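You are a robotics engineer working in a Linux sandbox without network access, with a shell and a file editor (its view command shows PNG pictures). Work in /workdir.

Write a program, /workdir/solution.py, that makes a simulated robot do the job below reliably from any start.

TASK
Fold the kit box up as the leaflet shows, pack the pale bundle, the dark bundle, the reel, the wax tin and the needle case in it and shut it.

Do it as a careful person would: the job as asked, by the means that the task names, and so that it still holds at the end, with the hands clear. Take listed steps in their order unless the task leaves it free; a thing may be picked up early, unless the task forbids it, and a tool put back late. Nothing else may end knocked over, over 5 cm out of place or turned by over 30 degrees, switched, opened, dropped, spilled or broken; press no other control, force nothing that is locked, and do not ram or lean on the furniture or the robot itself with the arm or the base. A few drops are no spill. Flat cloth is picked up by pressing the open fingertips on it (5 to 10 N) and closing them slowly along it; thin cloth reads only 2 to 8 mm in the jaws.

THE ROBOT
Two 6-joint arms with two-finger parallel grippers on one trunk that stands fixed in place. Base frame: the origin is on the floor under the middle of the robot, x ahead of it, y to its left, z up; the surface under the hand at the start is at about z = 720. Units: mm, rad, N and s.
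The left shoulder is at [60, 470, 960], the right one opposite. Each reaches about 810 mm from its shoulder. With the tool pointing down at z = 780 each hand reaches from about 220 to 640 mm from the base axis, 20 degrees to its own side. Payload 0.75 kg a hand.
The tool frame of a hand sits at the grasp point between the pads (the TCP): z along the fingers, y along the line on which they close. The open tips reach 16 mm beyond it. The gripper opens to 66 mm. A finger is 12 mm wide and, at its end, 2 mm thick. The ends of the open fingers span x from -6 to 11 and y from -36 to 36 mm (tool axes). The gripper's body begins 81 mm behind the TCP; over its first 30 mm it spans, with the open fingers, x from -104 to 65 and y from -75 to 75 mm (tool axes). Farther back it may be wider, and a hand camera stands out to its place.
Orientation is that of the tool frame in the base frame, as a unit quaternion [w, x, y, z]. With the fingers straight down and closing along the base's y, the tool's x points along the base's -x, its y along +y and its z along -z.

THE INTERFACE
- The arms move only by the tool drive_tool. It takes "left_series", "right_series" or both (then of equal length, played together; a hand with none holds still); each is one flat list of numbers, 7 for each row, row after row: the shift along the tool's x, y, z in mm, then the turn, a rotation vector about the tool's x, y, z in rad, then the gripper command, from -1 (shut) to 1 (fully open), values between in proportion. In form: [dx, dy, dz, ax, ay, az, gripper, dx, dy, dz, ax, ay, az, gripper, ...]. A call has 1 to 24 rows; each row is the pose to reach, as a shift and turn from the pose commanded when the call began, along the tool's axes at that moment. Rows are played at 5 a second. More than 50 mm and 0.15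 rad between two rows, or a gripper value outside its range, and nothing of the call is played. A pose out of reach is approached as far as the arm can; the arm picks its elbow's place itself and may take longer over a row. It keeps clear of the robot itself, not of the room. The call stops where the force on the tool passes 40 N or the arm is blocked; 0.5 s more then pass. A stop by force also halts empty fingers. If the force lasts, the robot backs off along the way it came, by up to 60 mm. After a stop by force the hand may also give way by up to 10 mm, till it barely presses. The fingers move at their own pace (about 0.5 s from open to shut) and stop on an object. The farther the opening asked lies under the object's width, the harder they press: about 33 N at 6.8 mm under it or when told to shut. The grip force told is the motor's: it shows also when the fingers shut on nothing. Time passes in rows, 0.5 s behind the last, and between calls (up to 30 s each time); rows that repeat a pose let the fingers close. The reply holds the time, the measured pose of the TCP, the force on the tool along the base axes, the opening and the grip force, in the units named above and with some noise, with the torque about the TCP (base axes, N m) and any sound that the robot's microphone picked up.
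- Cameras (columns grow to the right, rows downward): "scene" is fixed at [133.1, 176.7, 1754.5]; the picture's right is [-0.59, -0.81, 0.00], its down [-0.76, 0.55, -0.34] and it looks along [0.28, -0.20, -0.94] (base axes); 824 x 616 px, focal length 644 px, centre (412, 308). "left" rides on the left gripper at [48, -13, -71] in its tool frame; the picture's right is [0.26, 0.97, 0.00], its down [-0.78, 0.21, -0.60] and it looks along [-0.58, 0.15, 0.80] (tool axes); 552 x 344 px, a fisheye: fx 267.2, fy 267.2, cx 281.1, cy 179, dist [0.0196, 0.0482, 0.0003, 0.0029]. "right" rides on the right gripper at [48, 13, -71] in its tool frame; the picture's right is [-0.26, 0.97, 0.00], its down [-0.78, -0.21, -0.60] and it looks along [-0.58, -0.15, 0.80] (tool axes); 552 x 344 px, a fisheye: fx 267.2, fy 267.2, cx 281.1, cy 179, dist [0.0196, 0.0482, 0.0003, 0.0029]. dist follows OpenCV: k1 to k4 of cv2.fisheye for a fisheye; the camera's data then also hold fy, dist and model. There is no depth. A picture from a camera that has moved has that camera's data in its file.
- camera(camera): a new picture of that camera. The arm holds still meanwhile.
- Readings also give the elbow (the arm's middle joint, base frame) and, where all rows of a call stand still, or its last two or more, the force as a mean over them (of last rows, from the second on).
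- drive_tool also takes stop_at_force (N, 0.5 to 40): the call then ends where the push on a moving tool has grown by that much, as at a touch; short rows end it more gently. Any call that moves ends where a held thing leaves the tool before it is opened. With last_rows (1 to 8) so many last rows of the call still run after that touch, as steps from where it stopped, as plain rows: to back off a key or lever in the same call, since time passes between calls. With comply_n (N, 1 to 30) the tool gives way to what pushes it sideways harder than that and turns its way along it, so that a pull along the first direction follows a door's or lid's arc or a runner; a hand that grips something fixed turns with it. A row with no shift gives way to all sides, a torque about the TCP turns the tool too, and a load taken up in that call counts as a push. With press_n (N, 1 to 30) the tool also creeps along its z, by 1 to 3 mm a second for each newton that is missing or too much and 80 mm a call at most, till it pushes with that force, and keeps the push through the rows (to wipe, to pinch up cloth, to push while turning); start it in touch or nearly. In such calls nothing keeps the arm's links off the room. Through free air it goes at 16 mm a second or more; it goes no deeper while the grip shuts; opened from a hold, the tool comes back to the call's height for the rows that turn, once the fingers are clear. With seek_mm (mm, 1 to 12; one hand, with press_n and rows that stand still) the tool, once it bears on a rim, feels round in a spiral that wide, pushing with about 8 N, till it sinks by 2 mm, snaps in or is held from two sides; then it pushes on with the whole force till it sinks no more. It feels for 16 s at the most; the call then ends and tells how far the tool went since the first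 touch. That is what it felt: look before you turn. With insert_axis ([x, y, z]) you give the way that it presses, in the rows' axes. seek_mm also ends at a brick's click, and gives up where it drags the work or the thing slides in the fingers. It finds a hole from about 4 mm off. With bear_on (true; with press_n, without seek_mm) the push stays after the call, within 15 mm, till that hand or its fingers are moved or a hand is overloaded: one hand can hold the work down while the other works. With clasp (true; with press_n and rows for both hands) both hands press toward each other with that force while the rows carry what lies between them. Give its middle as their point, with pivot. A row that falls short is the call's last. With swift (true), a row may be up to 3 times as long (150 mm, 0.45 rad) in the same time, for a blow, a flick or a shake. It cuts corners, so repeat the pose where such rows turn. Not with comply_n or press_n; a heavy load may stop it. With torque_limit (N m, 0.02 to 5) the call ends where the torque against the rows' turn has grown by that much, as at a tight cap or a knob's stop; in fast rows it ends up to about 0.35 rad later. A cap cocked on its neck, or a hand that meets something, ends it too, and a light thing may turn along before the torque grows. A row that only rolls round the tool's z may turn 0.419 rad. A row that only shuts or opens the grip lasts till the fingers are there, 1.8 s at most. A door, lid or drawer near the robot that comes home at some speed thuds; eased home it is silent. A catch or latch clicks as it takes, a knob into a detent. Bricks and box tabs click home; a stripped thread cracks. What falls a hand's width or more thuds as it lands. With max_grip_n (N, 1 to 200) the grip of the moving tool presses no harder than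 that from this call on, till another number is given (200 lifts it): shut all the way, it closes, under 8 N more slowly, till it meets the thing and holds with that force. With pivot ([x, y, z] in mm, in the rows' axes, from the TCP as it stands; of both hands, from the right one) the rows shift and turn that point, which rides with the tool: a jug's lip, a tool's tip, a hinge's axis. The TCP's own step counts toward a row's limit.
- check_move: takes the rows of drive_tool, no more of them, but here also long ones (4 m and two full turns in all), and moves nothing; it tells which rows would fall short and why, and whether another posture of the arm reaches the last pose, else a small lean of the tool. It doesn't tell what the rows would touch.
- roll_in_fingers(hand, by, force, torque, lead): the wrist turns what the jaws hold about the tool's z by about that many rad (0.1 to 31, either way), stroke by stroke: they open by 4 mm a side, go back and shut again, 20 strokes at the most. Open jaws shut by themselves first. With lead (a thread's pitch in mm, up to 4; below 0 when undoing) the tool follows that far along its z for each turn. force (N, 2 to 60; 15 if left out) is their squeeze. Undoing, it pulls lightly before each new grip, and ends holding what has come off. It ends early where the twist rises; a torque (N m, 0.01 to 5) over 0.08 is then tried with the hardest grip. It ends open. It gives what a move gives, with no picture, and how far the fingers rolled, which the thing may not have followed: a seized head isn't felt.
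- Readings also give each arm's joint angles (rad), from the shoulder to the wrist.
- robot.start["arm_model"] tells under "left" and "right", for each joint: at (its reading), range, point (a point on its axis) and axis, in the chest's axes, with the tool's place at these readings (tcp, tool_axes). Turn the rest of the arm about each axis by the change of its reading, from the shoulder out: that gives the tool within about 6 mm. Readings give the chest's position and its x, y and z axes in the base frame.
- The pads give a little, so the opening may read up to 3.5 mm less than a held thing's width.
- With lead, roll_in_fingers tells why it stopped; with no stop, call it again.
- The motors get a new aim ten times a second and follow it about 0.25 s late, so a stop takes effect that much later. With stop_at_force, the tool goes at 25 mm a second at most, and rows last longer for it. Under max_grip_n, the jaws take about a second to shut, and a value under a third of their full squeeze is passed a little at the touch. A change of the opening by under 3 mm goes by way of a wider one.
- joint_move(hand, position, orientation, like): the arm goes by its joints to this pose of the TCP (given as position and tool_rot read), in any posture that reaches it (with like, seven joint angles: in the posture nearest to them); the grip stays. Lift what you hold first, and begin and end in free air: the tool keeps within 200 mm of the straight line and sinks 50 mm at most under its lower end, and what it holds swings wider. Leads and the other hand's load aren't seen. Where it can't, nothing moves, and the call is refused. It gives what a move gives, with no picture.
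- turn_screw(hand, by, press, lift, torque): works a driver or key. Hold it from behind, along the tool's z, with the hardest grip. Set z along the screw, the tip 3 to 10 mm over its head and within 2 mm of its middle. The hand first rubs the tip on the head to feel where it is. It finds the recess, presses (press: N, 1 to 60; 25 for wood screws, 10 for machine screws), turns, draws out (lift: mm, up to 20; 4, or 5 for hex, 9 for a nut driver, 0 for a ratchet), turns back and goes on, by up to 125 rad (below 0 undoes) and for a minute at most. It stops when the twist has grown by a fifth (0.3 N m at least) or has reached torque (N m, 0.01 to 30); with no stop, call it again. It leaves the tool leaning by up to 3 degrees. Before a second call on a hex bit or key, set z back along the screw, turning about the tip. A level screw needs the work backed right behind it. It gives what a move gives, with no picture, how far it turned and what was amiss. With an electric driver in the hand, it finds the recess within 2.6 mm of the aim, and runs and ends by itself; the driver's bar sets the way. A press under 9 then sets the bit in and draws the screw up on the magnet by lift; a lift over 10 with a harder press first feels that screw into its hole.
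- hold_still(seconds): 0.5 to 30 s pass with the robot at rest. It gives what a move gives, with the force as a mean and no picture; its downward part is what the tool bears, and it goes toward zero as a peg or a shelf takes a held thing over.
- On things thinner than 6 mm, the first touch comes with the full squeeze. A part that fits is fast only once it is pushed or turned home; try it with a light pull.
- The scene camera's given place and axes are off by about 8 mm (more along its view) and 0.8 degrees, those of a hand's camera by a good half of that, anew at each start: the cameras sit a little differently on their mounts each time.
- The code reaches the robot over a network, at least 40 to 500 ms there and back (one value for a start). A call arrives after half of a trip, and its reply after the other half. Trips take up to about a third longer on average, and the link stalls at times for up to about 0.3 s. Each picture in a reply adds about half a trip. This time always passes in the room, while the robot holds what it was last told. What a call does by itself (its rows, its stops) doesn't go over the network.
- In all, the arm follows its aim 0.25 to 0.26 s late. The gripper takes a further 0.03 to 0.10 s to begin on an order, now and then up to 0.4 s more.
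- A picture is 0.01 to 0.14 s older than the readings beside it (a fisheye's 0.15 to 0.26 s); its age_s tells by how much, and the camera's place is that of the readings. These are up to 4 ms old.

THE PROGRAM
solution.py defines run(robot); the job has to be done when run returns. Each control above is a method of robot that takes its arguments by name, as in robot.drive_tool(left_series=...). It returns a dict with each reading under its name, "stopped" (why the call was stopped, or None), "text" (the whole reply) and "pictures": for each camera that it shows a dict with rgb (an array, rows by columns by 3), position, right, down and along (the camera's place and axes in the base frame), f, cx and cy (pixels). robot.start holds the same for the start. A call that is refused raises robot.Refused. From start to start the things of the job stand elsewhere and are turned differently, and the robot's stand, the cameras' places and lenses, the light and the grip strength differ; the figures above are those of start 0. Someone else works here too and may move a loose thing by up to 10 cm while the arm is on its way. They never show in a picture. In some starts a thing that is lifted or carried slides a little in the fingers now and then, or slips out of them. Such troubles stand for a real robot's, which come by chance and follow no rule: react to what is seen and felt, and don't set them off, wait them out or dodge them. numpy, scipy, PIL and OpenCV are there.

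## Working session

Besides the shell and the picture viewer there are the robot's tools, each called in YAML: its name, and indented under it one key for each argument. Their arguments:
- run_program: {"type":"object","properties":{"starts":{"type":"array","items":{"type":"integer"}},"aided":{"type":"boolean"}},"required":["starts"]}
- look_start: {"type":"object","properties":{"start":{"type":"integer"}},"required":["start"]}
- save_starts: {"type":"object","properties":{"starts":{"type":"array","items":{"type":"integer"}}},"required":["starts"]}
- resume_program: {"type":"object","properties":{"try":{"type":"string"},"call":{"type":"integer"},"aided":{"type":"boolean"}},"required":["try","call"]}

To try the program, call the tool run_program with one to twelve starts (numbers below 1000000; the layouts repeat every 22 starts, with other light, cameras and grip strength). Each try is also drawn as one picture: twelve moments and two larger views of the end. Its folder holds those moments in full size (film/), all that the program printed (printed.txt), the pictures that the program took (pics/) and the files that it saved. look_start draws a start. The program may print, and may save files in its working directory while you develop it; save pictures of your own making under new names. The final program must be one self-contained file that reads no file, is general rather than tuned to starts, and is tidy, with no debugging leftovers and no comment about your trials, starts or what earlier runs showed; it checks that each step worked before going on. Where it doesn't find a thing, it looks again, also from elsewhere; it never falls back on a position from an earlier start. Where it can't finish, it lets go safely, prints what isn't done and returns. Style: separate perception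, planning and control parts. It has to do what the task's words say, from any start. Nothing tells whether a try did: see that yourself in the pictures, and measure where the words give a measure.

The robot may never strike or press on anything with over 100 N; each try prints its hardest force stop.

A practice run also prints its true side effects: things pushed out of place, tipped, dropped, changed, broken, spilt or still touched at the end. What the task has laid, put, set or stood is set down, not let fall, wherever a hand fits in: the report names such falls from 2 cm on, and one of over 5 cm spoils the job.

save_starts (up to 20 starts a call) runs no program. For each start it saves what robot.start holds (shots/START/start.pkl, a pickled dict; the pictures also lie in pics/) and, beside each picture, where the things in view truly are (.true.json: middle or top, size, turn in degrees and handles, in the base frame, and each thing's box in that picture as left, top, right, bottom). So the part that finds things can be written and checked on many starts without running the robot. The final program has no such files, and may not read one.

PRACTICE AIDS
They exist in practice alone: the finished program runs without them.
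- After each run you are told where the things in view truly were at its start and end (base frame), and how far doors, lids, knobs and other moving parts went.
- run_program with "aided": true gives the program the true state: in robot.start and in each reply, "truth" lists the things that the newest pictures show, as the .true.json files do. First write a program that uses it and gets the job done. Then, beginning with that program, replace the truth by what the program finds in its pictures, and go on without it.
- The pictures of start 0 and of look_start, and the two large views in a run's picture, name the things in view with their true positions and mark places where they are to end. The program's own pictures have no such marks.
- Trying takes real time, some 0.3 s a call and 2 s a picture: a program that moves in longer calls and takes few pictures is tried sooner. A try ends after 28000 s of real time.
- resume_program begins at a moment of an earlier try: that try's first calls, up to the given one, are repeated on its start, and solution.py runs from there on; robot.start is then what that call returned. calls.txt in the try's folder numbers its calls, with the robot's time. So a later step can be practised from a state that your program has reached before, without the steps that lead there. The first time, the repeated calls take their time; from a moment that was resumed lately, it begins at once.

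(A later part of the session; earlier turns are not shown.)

View /workdir/tmp/a.png

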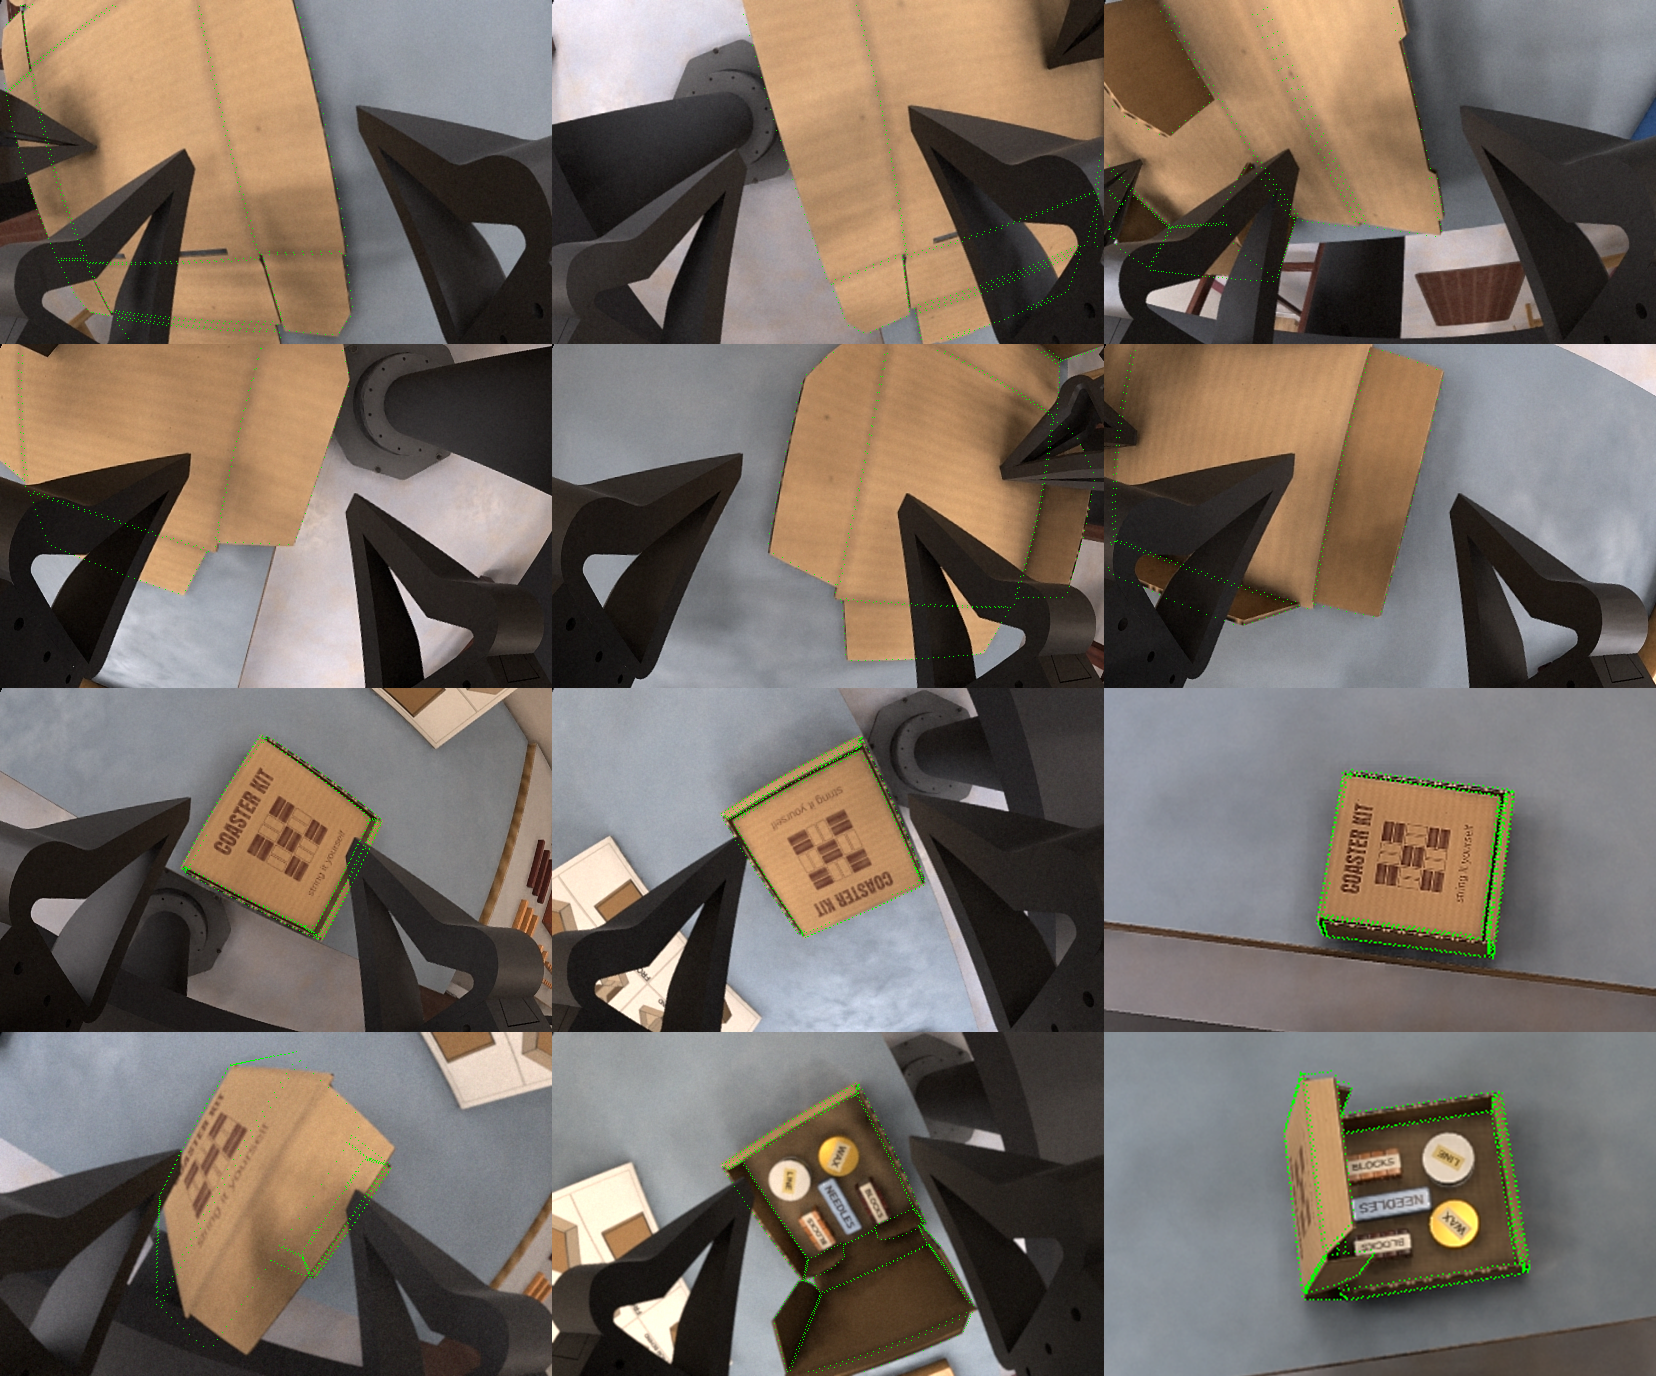

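```bash
cd /workdir; ls; ls src dev runs | head -120; wc -l src/*.py; tail -n 30 tmp/dry.txt
```

```text
__pycache__
cal
dev
mk.sh
pics
runs
shots
solution.py
src
start0
tmp
dev:
cal1.py
cal2.py
cal3.py
cal4.py
cal5.py
cal6.py
cal7.py
chroma.py
dry.py
e20.py
e21.py
e22.py
ed.py
fing.py
fing2.py
geo.py
items0.py
kin0.py
lay.py
leaf.py
lib0.py
load.py
off.py
old
ortho.py
p1.py
p2.py
srv.py
srv2.py
srv3.py
stiff.py
t1.py
t2.py
t_find.py
tcal.py
tile.py
v0.py
x.py

runs:
002_start1
004_start6
005_start15
006_start14
006_start15
006_start9
007_start15
007_start9
008_start15
009_start15
010_start15
011_start15
012_start15
013_start15
014_start15
015_start15
016_start15
017_start15
018_start14
018_start15
018_start6
018_start9
019_start13
019_start15
019_start18
019_start7
020_start13
020_start15
020_start18
020_start7
021_start13
022_start13
023_start13
024_start13
025_start13
026_start13
027_start13
028_start13
029_start13
030_start13
031_start13
032_start13
033_start13
034_start13
035_start13
036_start13
037_start13
038_start13
039_start13
040_start110
040_start112
040_start116
040_start117
040_start119
040_start121
040_start123
040_start125
040_start126
040_start127
040_start129
040_start131
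041_start119
042_start119
043_start133
043_start135
043_start136
043_start137
043_start140
043_start141
043_start142
043_start144
043_start146
043_start149
043_start150
043_start152
044_start157
044_start164
044_start179
044_start186
   123 src/10_geometry.py
   183 src/20_card.py
    65 src/25_things.py
   155 src/30_arm.py
   223 src/40_vision.py
    71 src/45_find.py
   143 src/60_plan.py
   250 src/65_strokes.py
   135 src/67_carry.py
   221 src/70_control.py
   103 src/75_eyes.py
   294 src/80_fold.py
    69 src/85_pack.py
   113 src/90_job.py
  2148 total
--- layout 17
    left ease 41 lean 0 width 51 [469. 228.  16.] -> [388. 296.  90.]
    right ease 45 lean 15 width 48 [ 475. -337.  120.] -> [ 382. -398.    0.]
    team 36/42 gap 123 cpu 2
    team 23/24 gap 65 cpu 3
    team 25/35 gap 72 cpu 9
    team 46/53 gap 104 cpu 3
    team 34/22 gap 53 cpu 4
    team 31/27 gap 53 cpu 13
    team 32/26 gap 61 cpu 1
    team 29/32 gap 58 cpu 3
    team 25/21 gap 61 cpu 1
    team 28/28 gap 57 cpu 3
    team 43/20 gap 48 cpu 9
    team 25/14 gap 52 cpu 5
    team 29/53 gap 102 cpu 3
    team 29/31 gap 74 cpu 8
    team 32/34 gap 73 cpu 8
    team 32/13 gap 53 cpu 8
```

```bash
cd /workdir; cat src/10_geometry.py src/20_card.py src/25_things.py
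```

```text
"""Fold the kit box as its leaflet shows, pack the five things and shut it.

Units are mm, N and degrees unless a name says otherwise; joint angles are in rad.
Poses are 4 x 4 matrices.
"""
import contextlib
import copy
import itertools
from collections import Counter, namedtuple

import cv2
import numpy as np
from scipy.spatial.transform import Rotation


# ======================================================================================
# Geometry
# ======================================================================================

TABLE = 720.0
HANDS = ("left", "right")
EX, EY, EZ = np.eye(3)


class Setback(Exception):
    """A step went otherwise than planned; it may be tried again."""


class Trouble(Exception):
    """A step did not work and cannot be put right."""


def other(hand):
    return HANDS[hand == "left"]


def vec(*values):
    return np.array(values, float)


def unit(v):
    v = np.asarray(v, float)
    return v / (np.linalg.norm(v, axis=-1, keepdims=True) + 1e-12)


def sind(degrees):
    return np.sin(np.radians(degrees))


def cosd(degrees):
    return np.cos(np.radians(degrees))


def wrap(degrees, period=360.0):
    return (degrees + period / 2) % period - period / 2


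def spin(rotation_vector):
    return cv2.Rodrigues(np.asarray(rotation_vector, float))[0]


def turn(axis, degrees):
    return spin(unit(axis) * np.radians(degrees))


def rotation_vector(rotation):
    return Rotation.from_matrix(rotation).as_rotvec()


def pose(rotation=np.eye(3), position=(0, 0, 0)):
    result = np.eye(4)
    result[:3, :3], result[:3, 3] = rotation, position
    return result


def turn_about(point, axis, degrees):
    rotation = turn(axis, degrees)
    return pose(rotation, point - rotation @ point)


def shifted(transform, shift):
    return pose(position=shift) @ transform


def raised(transform, height):
    return shifted(transform, height * EZ)


def backed(tool, distance):
    return shifted(tool, -distance * tool[:3, 2])


def part_of(step, share):
    return pose(spin(rotation_vector(step[:3, :3]) * share), step[:3, 3] * share)


def nudge(six):
    """Pose of a shift (first three numbers) and a turn in degrees (last three)."""
    return pose(spin(np.radians(six[3:])), six[:3])


def carry(transform, points):
    return np.asarray(points, float) @ transform[:3, :3].T + transform[:3, 3]


def inverse(transform):
    return np.linalg.inv(transform)


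def twists(transform):
    """Motions (columns: speed at the origin, turn) of a frame per mm along and per degree about its axes."""
    axes, origin = transform[:3, :3], transform[:3, 3]
    turns = np.radians(axes)
    return np.block([[axes, np.cross(origin, turns.T).T], [np.zeros((3, 3)), turns]])


def on_table(place):
    """Pose of something that lies on the table at (x, y, yaw)."""
    return pose(turn(EZ, place[2]), (place[0], place[1], TABLE))


def place_change(start, end):
    return np.r_[end[:2] - start[:2], wrap(end[2] - start[2])]
# ======================================================================================
# The card: its panels as they lie flat (x across, y toward the lid, origin under the floor's middle)
# ======================================================================================

THICK = 2.5
SIDE_X, SIDE_END, WALL_Y, WALL = 81.5, 83.2, 86.6, 51.2
RIDGE, INNER = 6.9, 49.0
LID_X, LID, WING, FLAP = 77.0, 162.8, 43.5, 42.0
LID_Y = WALL_Y + WALL
SIGNS = (-1, 1)

Panel = namedtuple("Panel", "parent hinge outward outline")


def _panels():
    def whole(half):
        return half + [(-x, y) for x, y in reversed(half)]

    top, inner, tip = -LID_Y, -LID_Y - RIDGE, LID_Y + LID
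    panels = {
        "floor": (None, (0, 0), (0, 1), whole([(SIDE_X, -WALL_Y), (SIDE_X, WALL_Y)])),
        "front": ("floor", (0, -WALL_Y), (0, -1), whole([(83.5, top), (83.5, -WALL_Y)])),
        "ridge": ("front", (0, top), (0, -1), whole([(79.3, inner), (79.3, top)])),
        "inner": ("ridge", (0, inner), (0, -1), whole([(76, inner - INNER), (79.3, inner)])),
        "back": ("floor", (0, WALL_Y), (0, 1), whole([(SIDE_X, WALL_Y), (SIDE_X, LID_Y)])),
        "lid": ("back", (0, LID_Y), (0, 1), whole([(LID_X, LID_Y), (LID_X, tip)])),
        "flap": ("lid", (0, tip), (0, 1), whole([(73, tip), (60.3, tip + FLAP)])),
    }
    for s in SIGNS:
        pairs = {
            "side": ("floor", (SIDE_X, 0), (1, 0),
                     [(SIDE_X, -SIDE_END), (133, -SIDE_END), (133, SIDE_END), (SIDE_X, SIDE_END)]),
            "front ear": (("side", s), (108, -SIDE_END), (0, -1),
                          [(85, -142.5), (120.3, -142.5), (131.5, -123), (131.5, -SIDE_END), (85, -SIDE_END)]),
            "back ear": (("side", s), (108, SIDE_END), (0, 1),
                         [(85, SIDE_END), (131.5, SIDE_END), (131.5, 121), (120, 141), (85, 141)]),
            "wing": ("lid", (LID_X, 220), (1, 0),
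                     [(LID_X, 143), (91, 149), (104, 163), (120.5, 190), (120.5, 275), (LID_X, 292.5)]),
            "tab": ("inner", (45, inner - INNER), (0, -1),
                    [(30, -196.4), (59, -196.4), (61, inner - INNER), (28, inner - INNER)]),
        }
        for name, (parent, hinge, outward, outline) in pairs.items():
            panels[name, s] = (parent, (s * hinge[0], hinge[1]), (s * outward[0], outward[1]),
                               [(s * x, y) for x, y in outline[::s]])
    return {name: Panel(parent, vec(*hinge, THICK / 2), vec(*outward, 0), np.array(outline, float))
            for name, (parent, hinge, outward, outline) in panels.items()}


PANELS = _panels()
SIDES, WINGS = ([(name, s) for s in SIGNS] for name in ("side", "wing"))
EARS = list(itertools.product(("front ear", "back ear"), SIGNS))
FRONT, BACK = ["front", "ridge", "inner"], ["back", "lid"]


def ears_of(name):
    return [ear for ear in EARS if PANELS[ear].parent == name]


def _rim(panel, step=5.0):
    """Points along a panel's outline, with the outward direction at each."""
    points, normals = [], []
    for a, b in zip(panel.outline, np.roll(panel.outline, -1, axis=0)):
        length = np.linalg.norm(b - a)
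        if length > 12:
            along = (b - a) / length
            for distance in np.linspace(3, length - 3, int(length / step)):
                points.append((*(a + along * distance), THICK / 2))
                normals.append((along[1], -along[0], 0))
    return np.array(points), np.array(normals)


RIMS = {name: _rim(panel) for name, panel in PANELS.items()}


class Box:
    """Where the card lies (x, y, yaw) and how far each panel is folded."""

    def __init__(self, place, folds=()):
        self.place = np.array(place, float)
        self.folds = dict.fromkeys(PANELS, 0.0)
        self.folds.update(folds)

    def folded(self, folds):
        return Box(self.place, {**self.folds, **folds})

    def frames(self):
        """Each panel's transform from flat card coordinates to the room."""
        frames = {None: on_table(self.place)}
        for name, panel in PANELS.items():
            frames[name] = frames[panel.parent] @ turn_about(panel.hinge, np.cross(panel.outward, EZ), self.folds[name])
        del frames[None]
        return frames

    def first_hit(self, eye, points, frames=None):
        """Distance from the eye to the card along the ray through each point; inf where it misses."""
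        nearest = np.full(len(points), np.inf)
        rays = unit(points - eye)
        for name, frame in (frames or self.frames()).items():
            start, local = carry(inverse(frame), eye), rays @ frame[:3, :3]
            distance = (THICK / 2 - start[2]) / np.where(abs(local[:, 2]) < 1e-6, 1e-6, local[:, 2])
            spot = start[:2] + local[:, :2] * distance[:, None]
            outline = PANELS[name].outline
            edges, offsets = np.roll(outline, -1, axis=0) - outline, spot[:, None] - outline
            inside = (edges[:, 0] * offsets[..., 1] >= edges[:, 1] * offsets[..., 0]).all(1) & (distance > 0)
            nearest = np.where(inside, np.minimum(nearest, distance), nearest)
        return nearest

    def distance(self, points, names=PANELS):
        """Distance of each point from these panels."""
        nearest, frames = np.full(len(points), np.inf), self.frames()
        for name in names:
            local, outline = carry(inverse(frames[name]), points), PANELS[name].outline
            edges, offsets = np.roll(outline, -1, axis=0) - outline, local[:, None, :2] - outline
            inside = (edges[:, 0] * offsets[..., 1] >= edges[:, 1] * offsets[..., 0]).all(1)
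            shares = np.clip((offsets * edges).sum(2) / (edges * edges).sum(1), 0, 1)
            beside = np.where(inside, 0, np.linalg.norm(offsets - shares[..., None] * edges, axis=2).min(1))
            nearest = np.minimum(nearest, np.hypot(beside, local[:, 2] - THICK / 2) - THICK / 2)
        return nearest

    def standing(self):
        return [name for name, frame in self.frames().items() if frame[2, 2] < cosd(20)]

    def latched(self):
        return min(self.folds[name] for name in FRONT) > 72

    def shut(self):
        return self.folds["back"] > 80 and self.folds["back"] + self.folds["lid"] > 175 and self.folds["flap"] > 75

    def faces_robot(self, sign):
        """Whether this side of the card is the one nearer the robot."""
        return self.way(sign, 0)[0] < 0

    def edge(self, chain, folds=(), back=0.0):
        """A point `back` mm from the middle of the free edge of a chain of panels, if they had these folds."""
        y = back - LID_Y - RIDGE - INNER if chain == FRONT else LID_Y + LID + THICK / 2 - back
        return carry(self.folded(dict(zip(chain, folds))).frames()[chain[-1]], vec(0, y, 0))

    def local(self, points):
        return carry(inverse(on_table(self.place)), points)

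    def point(self, x, y, z=0.0):
        return carry(on_table(self.place), vec(x, y, z))

    def way(self, x, y, z=0.0):
        return turn(EZ, self.place[2]) @ vec(x, y, z)


class Crease:
    """A panel's hinge. Angles count from `out`, where the panel points when flat, toward `up`."""

    YIELD, KEPT, STRENGTH = 11.0, 0.6, 0.7

    def __init__(self, box, name, offset=0.0):
        panel = PANELS[name]
        frame = box.frames()[panel.parent]
        self.origin, self.out, self.up = carry(frame, panel.hinge + offset * EY), frame[:3, :3] @ panel.outward, frame[:3, 2]
        self.name, self.along, self.rest = name, np.cross(self.out, self.up), box.folds[name]
        self.length = np.ptp(panel.outline @ np.cross(panel.outward, EZ)[:2])
        self.reach = ((panel.outline - panel.hinge[:2]) @ panel.outward[:2]).max()

    def ray(self, angle):
        return cosd(angle) * self.out + sind(angle) * self.up

    def at(self, angle, radius):
        return self.origin + radius * self.ray(angle)

    def edge(self):
        return self.at(self.rest, self.reach)

    def moment(self, angle):
        """N mm that it takes to hold the panel at this angle."""
        farthest = max(angle, self.overfold_for(max(self.rest, 0)))
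        share = (angle - self.rest_after(farthest)) / (farthest - self.rest_after(farthest))
        return self.STRENGTH * self.length * (1 + 0.004 * farthest) * max(0.0, share)

    @classmethod
    def rest_after(cls, angle):
        """Where a panel springs back to from this angle."""
        return cls.KEPT * max(0.0, angle - cls.YIELD)

    @classmethod
    def overfold_for(cls, rest):
        return rest / cls.KEPT + cls.YIELD
# ======================================================================================
# The things to pack, and the leaflet
# ======================================================================================

Kind = namedtuple("Kind", "length width height slot")
KINDS = {
    "pale bundle": Kind(51, 25, 25, (42, 42)),
    "dark bundle": Kind(51, 25, 25, (-42, 42)),
    "reel": Kind(48, 48, 24, (33, -25)),
    "wax tin": Kind(46, 46, 21, (-33, -25)),
    "needle case": Kind(75, 22, 18, (0, 31)),
}


class Thing:
    """A thing that lies at (x, y, yaw), `base` over the table; its length runs along its own x."""

    def __init__(self, name, place, base=0.0):
        self.name, self.kind, self.place, self.base = name, KINDS[name], np.array(place, float), base
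        self.round = self.kind.length == self.kind.width

    def frame(self):
        return raised(on_table(self.place), self.base)

    def rim(self, step=6.0):
        """Points round its foot, in its own frame, with the outward direction at each."""
        length, width = self.kind.length / 2, self.kind.width / 2
        if self.round:
            angles = np.linspace(0, 360, int(2 * np.pi * width / step), endpoint=False)
            normals = np.c_[cosd(angles), sind(angles), 0 * angles]
            return width * normals, normals
        rows = [(normal * depth + np.cross(EZ, normal) * along, normal)
                for normal, depth, half in ((EX, length, width), (-EX, length, width), (EY, width, length), (-EY, width, length))
                for along in np.linspace(2 - half, half - 2, 1 + int(2 * half / step))]
        return tuple(np.array(column) for column in zip(*rows))

    def footprint(self):
        return carry(self.frame(), self.rim()[0])

    def beside(self, points):
        """How far each point lies outside the thing, seen from above; negative inside."""
        local = abs(carry(inverse(self.frame()), points)[..., :2])
        if self.round:
            return np.linalg.norm(local, axis=-1) - self.kind.width / 2
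        over = local - (self.kind.length / 2, self.kind.width / 2)
        return np.linalg.norm(np.maximum(over, 0), axis=-1) + np.minimum(over.max(-1), 0)

    def distance(self, points):
        above = np.maximum(points[:, 2] - TABLE - self.base - self.kind.height, 0)
        return np.hypot(np.maximum(self.beside(points), 0), above)


class Leaflet:
    """A board that leans back from a line on the table."""

    LEAN, HEIGHT = 18.0, 300.0

    def __init__(self, right, left):
        along = unit(vec(*(left - right), 0))
        self.width = np.linalg.norm(left - right)
        self.frame = pose(np.c_[np.cross(along, EZ), along, EZ] @ turn(EY, self.LEAN), (*right, TABLE))

    def distance(self, points):
        x, y, z = carry(inverse(self.frame), points).T
        return np.linalg.norm(np.maximum([-x, abs(y - self.width / 2) - self.width / 2, z - self.HEIGHT], 0), axis=0)
```

```bash
cd /workdir; cat src/40_vision.py src/45_find.py src/75_eyes.py
```

```text
# ======================================================================================
# Perception: pictures and edges
# ======================================================================================

Edges = namedtuple("Edges", "points seen normals owners")


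class View:
    """A picture, its lens and the planes in which edges are sought."""

    def __init__(self, camera, picture):
        self.camera, self.lens, self.reported = camera, picture, camera_pose(picture)
        self.rgb = picture["rgb"].astype(np.float32)
        red, green, blue = cv2.split(cv2.GaussianBlur(self.rgb, (0, 0), 0.8))
        self.light, self.warmth = red + green + blue, red - blue
        self.tint = self.warmth / (self.light + 30)

    def project(self, eye, points):
        """Pixels of points in the room, seen from the camera pose `eye`."""
        lens, local = self.lens, (points - eye[:3, 3]) @ eye[:3, :3]
        if lens.get("model") == "fisheye":
            radius = np.hypot(local[..., 0], local[..., 1]) + 1e-9
            angle = np.minimum(np.arctan2(radius, local[..., 2]), 1.5)
            scale = self._fisheye(angle) / radius
        else:
            scale = 1 / np.maximum(local[..., 2], 1)
        return local[..., :2] * scale[..., None] * (lens["f"], lens.get("fy", lens["f"])) + (lens["cx"], lens["cy"])

    def _fisheye(self, angle):
        return angle * np.polyval([*self.lens["dist"][::-1], 1], angle ** 2)

    def shows(self, pixels, border=4):
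        size = np.array(self.light.shape[::-1])
        return ((pixels >= border) & (pixels < size - border)).all(-1)

    @staticmethod
    def sample(plane, pixels):
        grid = pixels.astype(np.float32).reshape(len(pixels), -1, 2)
        values = cv2.remap(plane, grid, None, cv2.INTER_LINEAR, borderMode=cv2.BORDER_REPLICATE)
        return values.reshape(pixels.shape[:-1] + plane.shape[2:])

    def across(self, eye, points, tangents, outward):
        """Pixels of edge points and the unit directions, in the picture, that lead outward across the edges."""
        pixels = self.project(eye, points)
        along = unit(self.project(eye, points + tangents) - pixels)
        normals = along[:, ::-1] * (1, -1)
        return pixels, normals * np.sign(((self.project(eye, points + outward) - pixels) * normals).sum(1))[:, None]

    def misfit(self, eye, edges, points=None):
        """Pixel misfit of matched edges, and its change per unit twist of the points."""
        points = edges.points if points is None else points
        pixels = self.project(eye, points)
        slope = np.stack([((self.project(eye, points + step) - pixels) * edges.normals).sum(1) for step in np.eye(3)], 1)
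        return ((edges.seen - pixels) * edges.normals).sum(1), np.c_[slope, np.cross(points, slope)]


def strongest_step(steps, allowed, offsets, least):
    """Offset of the strongest allowed step in each row (nearer ones are preferred), and whether there is one."""
    score = np.where(allowed, steps * (1 - 0.3 * (offsets / offsets[-1]) ** 2), 0)
    rows, best = np.arange(len(score)), np.clip(score.argmax(1), 1, len(offsets) - 2)
    before, peak, after = (steps[rows, best + k] for k in (-1, 0, 1))
    shift = np.clip((before - after) / np.minimum(2 * (before - 2 * peak + after), -1e-3), -0.5, 0.5)
    return offsets[best] + shift * (offsets[1] - offsets[0]), score[rows, best] > least


def card_rim(view, eye, box):
    """The card's visible edges: points, tangents, outward directions, owning panels, and which stand against the room."""
    frames, origin = box.frames(), eye[:3, 3]
    parts = [(carry(frame, RIMS[name][0]), RIMS[name][1] @ frame[:3, :3].T,
              np.tile(frame[:3, 2], (len(RIMS[name][0]), 1)), np.full(len(RIMS[name][0]), index))
             for index, (name, frame) in enumerate(frames.items())]
    points, normals, faces, owners = (np.concatenate(column) for column in zip(*parts))
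    tangents = np.cross(faces, normals)
    outward = unit(np.cross(points - origin, tangents))
    outward *= np.sign((outward * normals).sum(1))[:, None]
    distance = np.linalg.norm(points - origin, axis=1)
    seen = box.first_hit(origin, points - 0.5 * normals, frames) > distance - 4
    points = points + faces * np.sign((faces * outward).sum(1))[:, None] * THICK / 2
    seen &= view.shows(view.project(eye, points)) & ((points - origin) @ eye[:3, 2] > 20)
    free = np.isinf(box.first_hit(origin, points + outward * (distance * 4 / view.lens["f"])[:, None], frames))
    return tuple(column[seen] for column in (points, tangents, outward, owners, free))


def match_outline(view, eye, box, window):
    """Match the card's outline against the room to steps from card colour to a cooler one."""
    points, tangents, outward, owners, free = card_rim(view, eye, box)
    points, tangents, outward, owners = points[free], tangents[free], outward[free], owners[free]
    if not len(points):
        return Edges(points, points[:, :2], points[:, :2], owners)
    pixels, normals = view.across(eye, points, tangents, outward)
    offsets = np.arange(-window - 4, window + 4.1, 0.5)
    line = pixels[:, None] + offsets[:, None] * normals[:, None]
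    warmth, tint, light = (view.sample(plane, line) for plane in (view.warmth, view.tint, view.light))
    inner, outer = np.s_[:, :-16], np.s_[:, 16:]
    allowed = ((tint[inner] > 0.11) & (tint[inner] - tint[outer] > 0.1) & (tint[outer] < 0.1)
               & (light[outer] > 0.33 * light[inner]) & view.shows(line[outer], 1) & view.shows(line[inner], 1))
    offset, found = strongest_step(warmth[:, 6:-10] - warmth[:, 10:-6], allowed, offsets[8:-8], 8)
    return Edges(*(column[found] for column in (points, pixels + normals * offset[:, None], normals, owners)))


def robust_step(misfit, slopes, scale, offset, spread):
    """Least-squares step that discounts misfits beyond `scale` pixels; `offset` and `spread` give the prior."""
    step, prior = np.zeros(len(spread)), np.diag(1 / np.asarray(spread, float) ** 2)
    for widen in (3, 2, 1.4, 1, 1):
        weights = 1 / (1 + ((misfit - slopes @ step) / (scale * widen)) ** 2) ** 2 / max(scale, 1) ** 2
        step = np.linalg.solve(slopes.T @ (slopes * weights[:, None]) + prior,
                               slopes.T @ (weights * misfit) - prior @ offset)
    return step


def align_view(view, eye, box, windows):
    """Move the camera pose `eye` till the card's outline fits the picture; gives the edges that fit."""
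    moved = np.zeros(6)
    for window in windows:
        now = eye @ nudge(moved)
        edges = match_outline(view, now, box, window)
        misfit, slopes = view.misfit(now, edges)
        moved += robust_step(misfit, -slopes @ twists(now), window / 4, moved, vec(8, 8, 8, 2.5, 2.5, 2.5))
    good = abs(view.misfit(eye @ nudge(moved), edges)[0]) < 1.5
    return Edges(*(column[good] for column in edges))


def _finger_edges():
    """Points, tangents and outward directions of the open fingertips' outlines, in the tool frame."""
    rows = []
    for s in SIGNS:
        near, far = TIP + vec(4.75, s * OPEN / 2, 0), TIP + vec(-4.75, s * OPEN / 2, 0)
        lines = ((far, EX, (1.5, 8), -s * EY),
                 (far + 0.15 * s * EY, vec(-0.363, 0.1 * s, -1), (2, 22), -EX),
                 (near + 3.97 * s * EY, vec(0.202, 0.442 * s, -1), (2, 14), EX))
        rows += [(start + along * t, unit(along), outward)
                 for start, along, span, outward in lines for t in np.linspace(*span, 8)]
    return tuple(np.array(column) for column in zip(*rows))


FINGER_EDGES = _finger_edges()


def match_fingers(views, mount):
    """Match the dark fingertips, which stand still in all of a hand's pictures, against what passes behind them."""
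    view, (points, tangents, outward) = views[0], FINGER_EDGES
    plane = cv2.GaussianBlur(np.percentile([v.rgb[..., 0] for v in views], 70, axis=0).astype(np.float32), (0, 0), 0.7)
    shift = np.zeros(3)
    for window in (24, 16, 10, 6, 3, 3):
        eye = pose(position=shift) @ mount
        pixels, normals = view.across(eye, points, tangents, outward)
        offsets = np.arange(-window - 1, window + 1.1, 0.5)
        light = view.sample(plane, pixels[:, None] + offsets[:, None] * normals[:, None])
        offset, found = strongest_step(light[:, 4:] - light[:, :-4], True, offsets[2:-2], 12)
        edges = Edges(points[found], (pixels + normals * offset[:, None])[found], normals[found], found[found])
        misfit, slopes = view.misfit(eye, edges)
        shift += robust_step(misfit, -slopes[:, :3], window / 4, shift, vec(5, 5, 5))
    return edges


# ======================================================================================
# Perception: calibration against the flat card
# ======================================================================================

class Calibration:
    """Finds the errors of both arms and of the scene camera from pictures of the flat card."""

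    WIDE, NARROW = (30, 30, 20, 20, 12, 12, 8, 5, 3, 3), (8, 5, 3, 3)

    def __init__(self, cameras, box):
        self.cameras, self.box = cameras, box
        self.views, self.edges, self.fingers = [], [], {}
        sizes = np.cumsum([3] + [len(camera.errors) for camera in cameras.values()])
        self.columns = {name: slice(a, b) for name, a, b in zip(cameras, sizes, sizes[1:])}

    def add(self, view, seen_at=None):
        """Take in a picture; `seen_at` is where the card seems to lie in it, if that may be far off."""
        self.views.append(view)
        self.edges.append(self._match(view, self.WIDE, seen_at))
        self._adjust()

    def finish(self):
        """Refine everything together; gives for each camera how many of its pictures fit well."""
        for hand in HANDS:
            views = [view for view in self.views if view.camera == hand]
            self.fingers[hand] = views[0], match_fingers(views, self.cameras[hand].true_mount())
        for _ in range(2):
            self._adjust()
            self.edges = [self._match(view, self.NARROW) for view in self.views]
        self._adjust()
        good = dict.fromkeys(self.cameras, 0)
        for view, edges in zip(self.views, self.edges):
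            good[view.camera] += (abs(self._misfit(view, edges)[0]) < 1.2).sum() > max(30, 0.7 * len(edges.points))
        return good

    def _match(self, view, windows, seen_at=None):
        box = self.box if seen_at is None else Box(seen_at)
        edges = align_view(view, self.cameras[view.camera].true_camera(view.reported)[0], box, windows)
        return edges._replace(points=box.local(edges.points))

    def _misfit(self, view, edges):
        eye, motions = self.cameras[view.camera].true_camera(view.reported)
        card = on_table(self.box.place)
        misfit, slopes = view.misfit(eye, edges, carry(card, edges.points))
        block = np.zeros((len(misfit), self.columns["scene"].stop))
        block[:, :3] = slopes @ twists(pose(position=card[:3, 3]))[:, [0, 1, 5]]
        block[:, self.columns[view.camera]] = -slopes @ motions
        return misfit, block

    def _finger_misfit(self, hand):
        (view, edges), mount = self.fingers[hand], self.cameras[hand].true_mount()
        misfit, slopes = view.misfit(mount, edges)
        block = np.zeros((len(misfit), self.columns["scene"].stop))
        block[:, self.columns[hand]][:, 12:] = -slopes @ np.c_[np.eye(6)[:, :3], twists(mount)[:, 3:]]
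        return misfit, block

    def _adjust(self):
        spread = np.concatenate([(100, 100, 30)] + [3 * camera.SPREAD for camera in self.cameras.values()])
        for scale in (20, 6, 2, 1):
            rows = [self._misfit(view, edges) for view, edges in zip(self.views, self.edges)]
            rows += [self._finger_misfit(hand) for hand in self.fingers] * 3
            errors = np.concatenate([np.zeros(3)] + [camera.errors for camera in self.cameras.values()])
            step = robust_step(*(np.concatenate(column) for column in zip(*rows)), scale, errors, spread)
            self.box.place += step[:3]
            for name, camera in self.cameras.items():
                camera.errors += step[self.columns[name]]


# ======================================================================================
# Perception: finding the card and the leaflet
# ======================================================================================

CARD_TINT, DARK = 0.12, 150.0


def table_grid(xs, ys, step, height=0.0):
    x, y = np.meshgrid(np.arange(*xs, step), np.arange(*ys, step), indexing="ij")
    return np.stack([x, y, np.full(x.shape, TABLE + height)], -1)


def colours_at(view, eye, points):
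    """Light and tint at points of the room, and which of them the picture shows; the arms are too dark to count."""
    pixels = view.project(eye, points)
    light, tint = view.sample(view.light, pixels), view.sample(view.tint, pixels)
    return light, tint, view.shows(pixels, 1) & ((points - eye[:3, 3]) @ eye[:3, 2] > 0) & (light > DARK)


def mat_colour(view, eye):
    """Light and tint of the bare table."""
    light, tint, shown = colours_at(view, eye, table_grid((250, 750), (-550, 550), 10))
    bare = shown & (tint < np.percentile(tint[shown], 15) + 0.035) if shown.any() else ~shown
    return np.median(light[bare]), np.median(tint[bare])


def find_card(view, eye, yaws=range(-180, 180, 3)):
    """Place of the flat card, and the share of it that the picture bears out."""
    step, middle = 5.0, vec(0, 73, 0)
    grid, patch = table_grid((50, 850), (-700, 700), step), table_grid((-310, 311), (-310, 311), step, THICK / 2)
    _, tint, shown = colours_at(view, eye, grid)
    evidence = (shown * np.where(tint > CARD_TINT, 1, -1)).astype(np.float32)
    distance = Box((*-middle[:2], 0)).distance(patch.reshape(-1, 3)).reshape(patch.shape[:2])
    template = ((distance <= 0) - 1.5 * ((distance > 3) & (distance < 25))).astype(np.float32)
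    best = (-np.inf, None)
    for yaw in yaws:
        rotation = cv2.getRotationMatrix2D((len(patch) // 2,) * 2, yaw, 1)
        scores = cv2.filter2D(evidence, -1, cv2.warpAffine(template, rotation, template.shape), borderType=cv2.BORDER_CONSTANT)
        if scores.max() > best[0]:
            spot = grid[np.unravel_index(scores.argmax(), scores.shape)] - turn(EZ, yaw) @ middle
            best = scores.max(), vec(*spot[:2], yaw)
    return best[1], best[0] / abs(template).sum()


def leaflet_foot(view, eye):
    """Points where, going away from the robot, the bare table gives way to paper."""
    grid, (mat_light, mat_tint) = table_grid((500, 860), (-520, 480), 4), mat_colour(view, eye)
    light, tint, shown = colours_at(view, eye, grid)
    paper = shown & (tint > mat_tint + 0.045) & (tint < CARD_TINT + 0.02) & (light > 1.1 * mat_light)
    bare = shown & (tint < mat_tint + 0.045)
    rows = np.arange(3, len(grid) - 14)
    edge = np.array([bare[row - 3] & paper[row] & ~paper[row - 1] & (paper[row:row + 14].mean(0) > 0.4) for row in rows])
    columns = np.flatnonzero(edge.any(0))
    return grid[rows[edge.argmax(0)[columns]], columns, :2]


def find_leaflet(foot):
    """The leaflet that stands on most of these points, or None."""
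    best, width = foot[:0], 425.0
    for a, b in itertools.combinations(foot[::1 + len(foot) // 40], 2):
        along = unit(b - a) * np.sign(b[1] - a[1])
        near = foot[abs((foot - a) @ (along[::-1] * (1, -1))) < 7]
        if along[1] > 0.86 and len(near) > len(best):
            spans = abs(near @ along - (near @ along)[:, None] - width / 2) <= width / 2
            best = max(best, near[spans[spans.sum(1).argmax()]], key=len)
    if len(best) < 25:
        return None
    line = np.polyfit(best[:, 1], best[:, 0], 1)
    right, left = (vec(np.polyval(line, y), y) for y in np.percentile(best[:, 1], (2, 98)))
    unseen = max(10, width - np.linalg.norm(left - right)) * unit(left - right)
    return Leaflet(right - unseen, left + unseen)
# ======================================================================================
# Control: looking
# ======================================================================================

def front_hand(box):
    return "right" if abs(wrap(box.place[2])) < 90 else "left"


class Eyes:
    """Takes the pictures, and keeps what is known of the room up to date."""

    def __init__(self, rig):
        self.rig, self.room = rig, rig.room
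        self.cameras = {**rig.arms, "scene": SceneCamera()}
        self.overviews, self.searched, self.random = [], None, np.random.default_rng(1)

    def shoot(self, camera):
        """A picture, and the true pose of the camera that took it."""
        view = self.rig.look(camera)
        return view, self.cameras[camera].true_camera(view.reported)[0]

    def shoot_from(self, hand, posture):
        self.rig.travel(hand, posture, OPEN)
        return self.shoot(hand)

    def tour(self, hand):
        """Pictures of the table on a hand's side."""
        for posture in search_postures(self.rig.arms[hand], self.room, 4, self.random):
            yield self.shoot_from(hand, posture)

    def find_card(self):
        """Look for the flat card from above and, failing that, with the hands."""
        for shot in itertools.chain([self.shoot("scene")], *map(self.tour, HANDS)):
            place, share = find_card(*shot)
            if share > 0.4:
                self.room.box = Box(place)
                self.room.leaflet = find_leaflet(leaflet_foot(*shot)) or self.room.leaflet
                return shot[0]
        raise Setback("the flat card was not found")

    def calibrate(self):
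        """Find the flat card, and from pictures of it the errors of the arms and cameras."""
        rig = self.rig
        for camera in self.cameras.values():
            camera.errors[:] = 0
        first = self.find_card()
        box = self.room.box
        calibration = Calibration(self.cameras, box)
        calibration.add(first)
        for hand, arm in rig.arms.items():
            rig.retire(other(hand))
            view, eye = self.shoot_from(hand, survey_posture(arm, self.room, hand == front_hand(box)))
            calibration.add(view, find_card(view, eye, box.place[2] + np.arange(-10, 11, 2))[0])
            for posture in calibration_postures(arm, self.room, rig.joints(hand), self.random):
                with contextlib.suppress(Setback):
                    rig.travel(hand, posture)
                    rig.drives[hand].learn(rig.joints(hand), 0.3)
                    calibration.add(rig.look(hand))
            rig.retire(hand)
        calibration.add(rig.look("scene"))
        good = calibration.finish()
        if min(good[hand] for hand in HANDS) < 9:
            raise Setback("the pictures of the flat card do not agree")
        self.room.leaflet = find_leaflet(leaflet_foot(*self.shoot("scene"))) or self.room.leaflet

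    def survey(self, panels):
        """Look the card over with both hands, after these panels were worked on."""
        shots = []
        for hand, arm in self.rig.arms.items():
            shots.append(self.shoot_from(hand, survey_posture(arm, self.room, hand == front_hand(self.room.box))))
            self.rig.retire(hand)
        self.see_card(shots + [self.shoot("scene")], panels)

    def glance(self, hand, panels):
        """Look at these panels from where the hand is."""
        self.see_card([self.shoot(hand)], panels)

    def search(self):
        """Look for the things all over the table."""
        self.overviews = []
        for hand in HANDS:
            self.overviews += self.tour(hand)
            self.rig.retire(hand)
        self.overviews.append(self.shoot("scene"))
        self.see_things(self.overviews)
        self.searched = self.room.box.folded({}), list(self.room.things.values())

    def inspect(self, hand, name):
        """Look at a thing from where the hand is."""
        if not self.see_thing(self.shoot(hand), name):
            del self.room.things[name]
            raise Setback(f"the {name} is not where it was")

    def is_bare(self, points):
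        """Where the search showed bare table, or only the card and the things."""
        box, things = self.searched
        bare = (box.distance(points.reshape(-1, 3)) < 8).reshape(points.shape[:-1])
        for thing in things:
            bare |= thing.beside(points) < 16
        for view, eye in self.overviews:
            (light, tint, shown), (mat_light, mat_tint) = colours_at(view, eye, points), mat_colour(view, eye)
            bare |= shown & (abs(tint - mat_tint) < 0.05) & (abs(np.log((light + 1) / mat_light)) < 0.3)
        return bare
```

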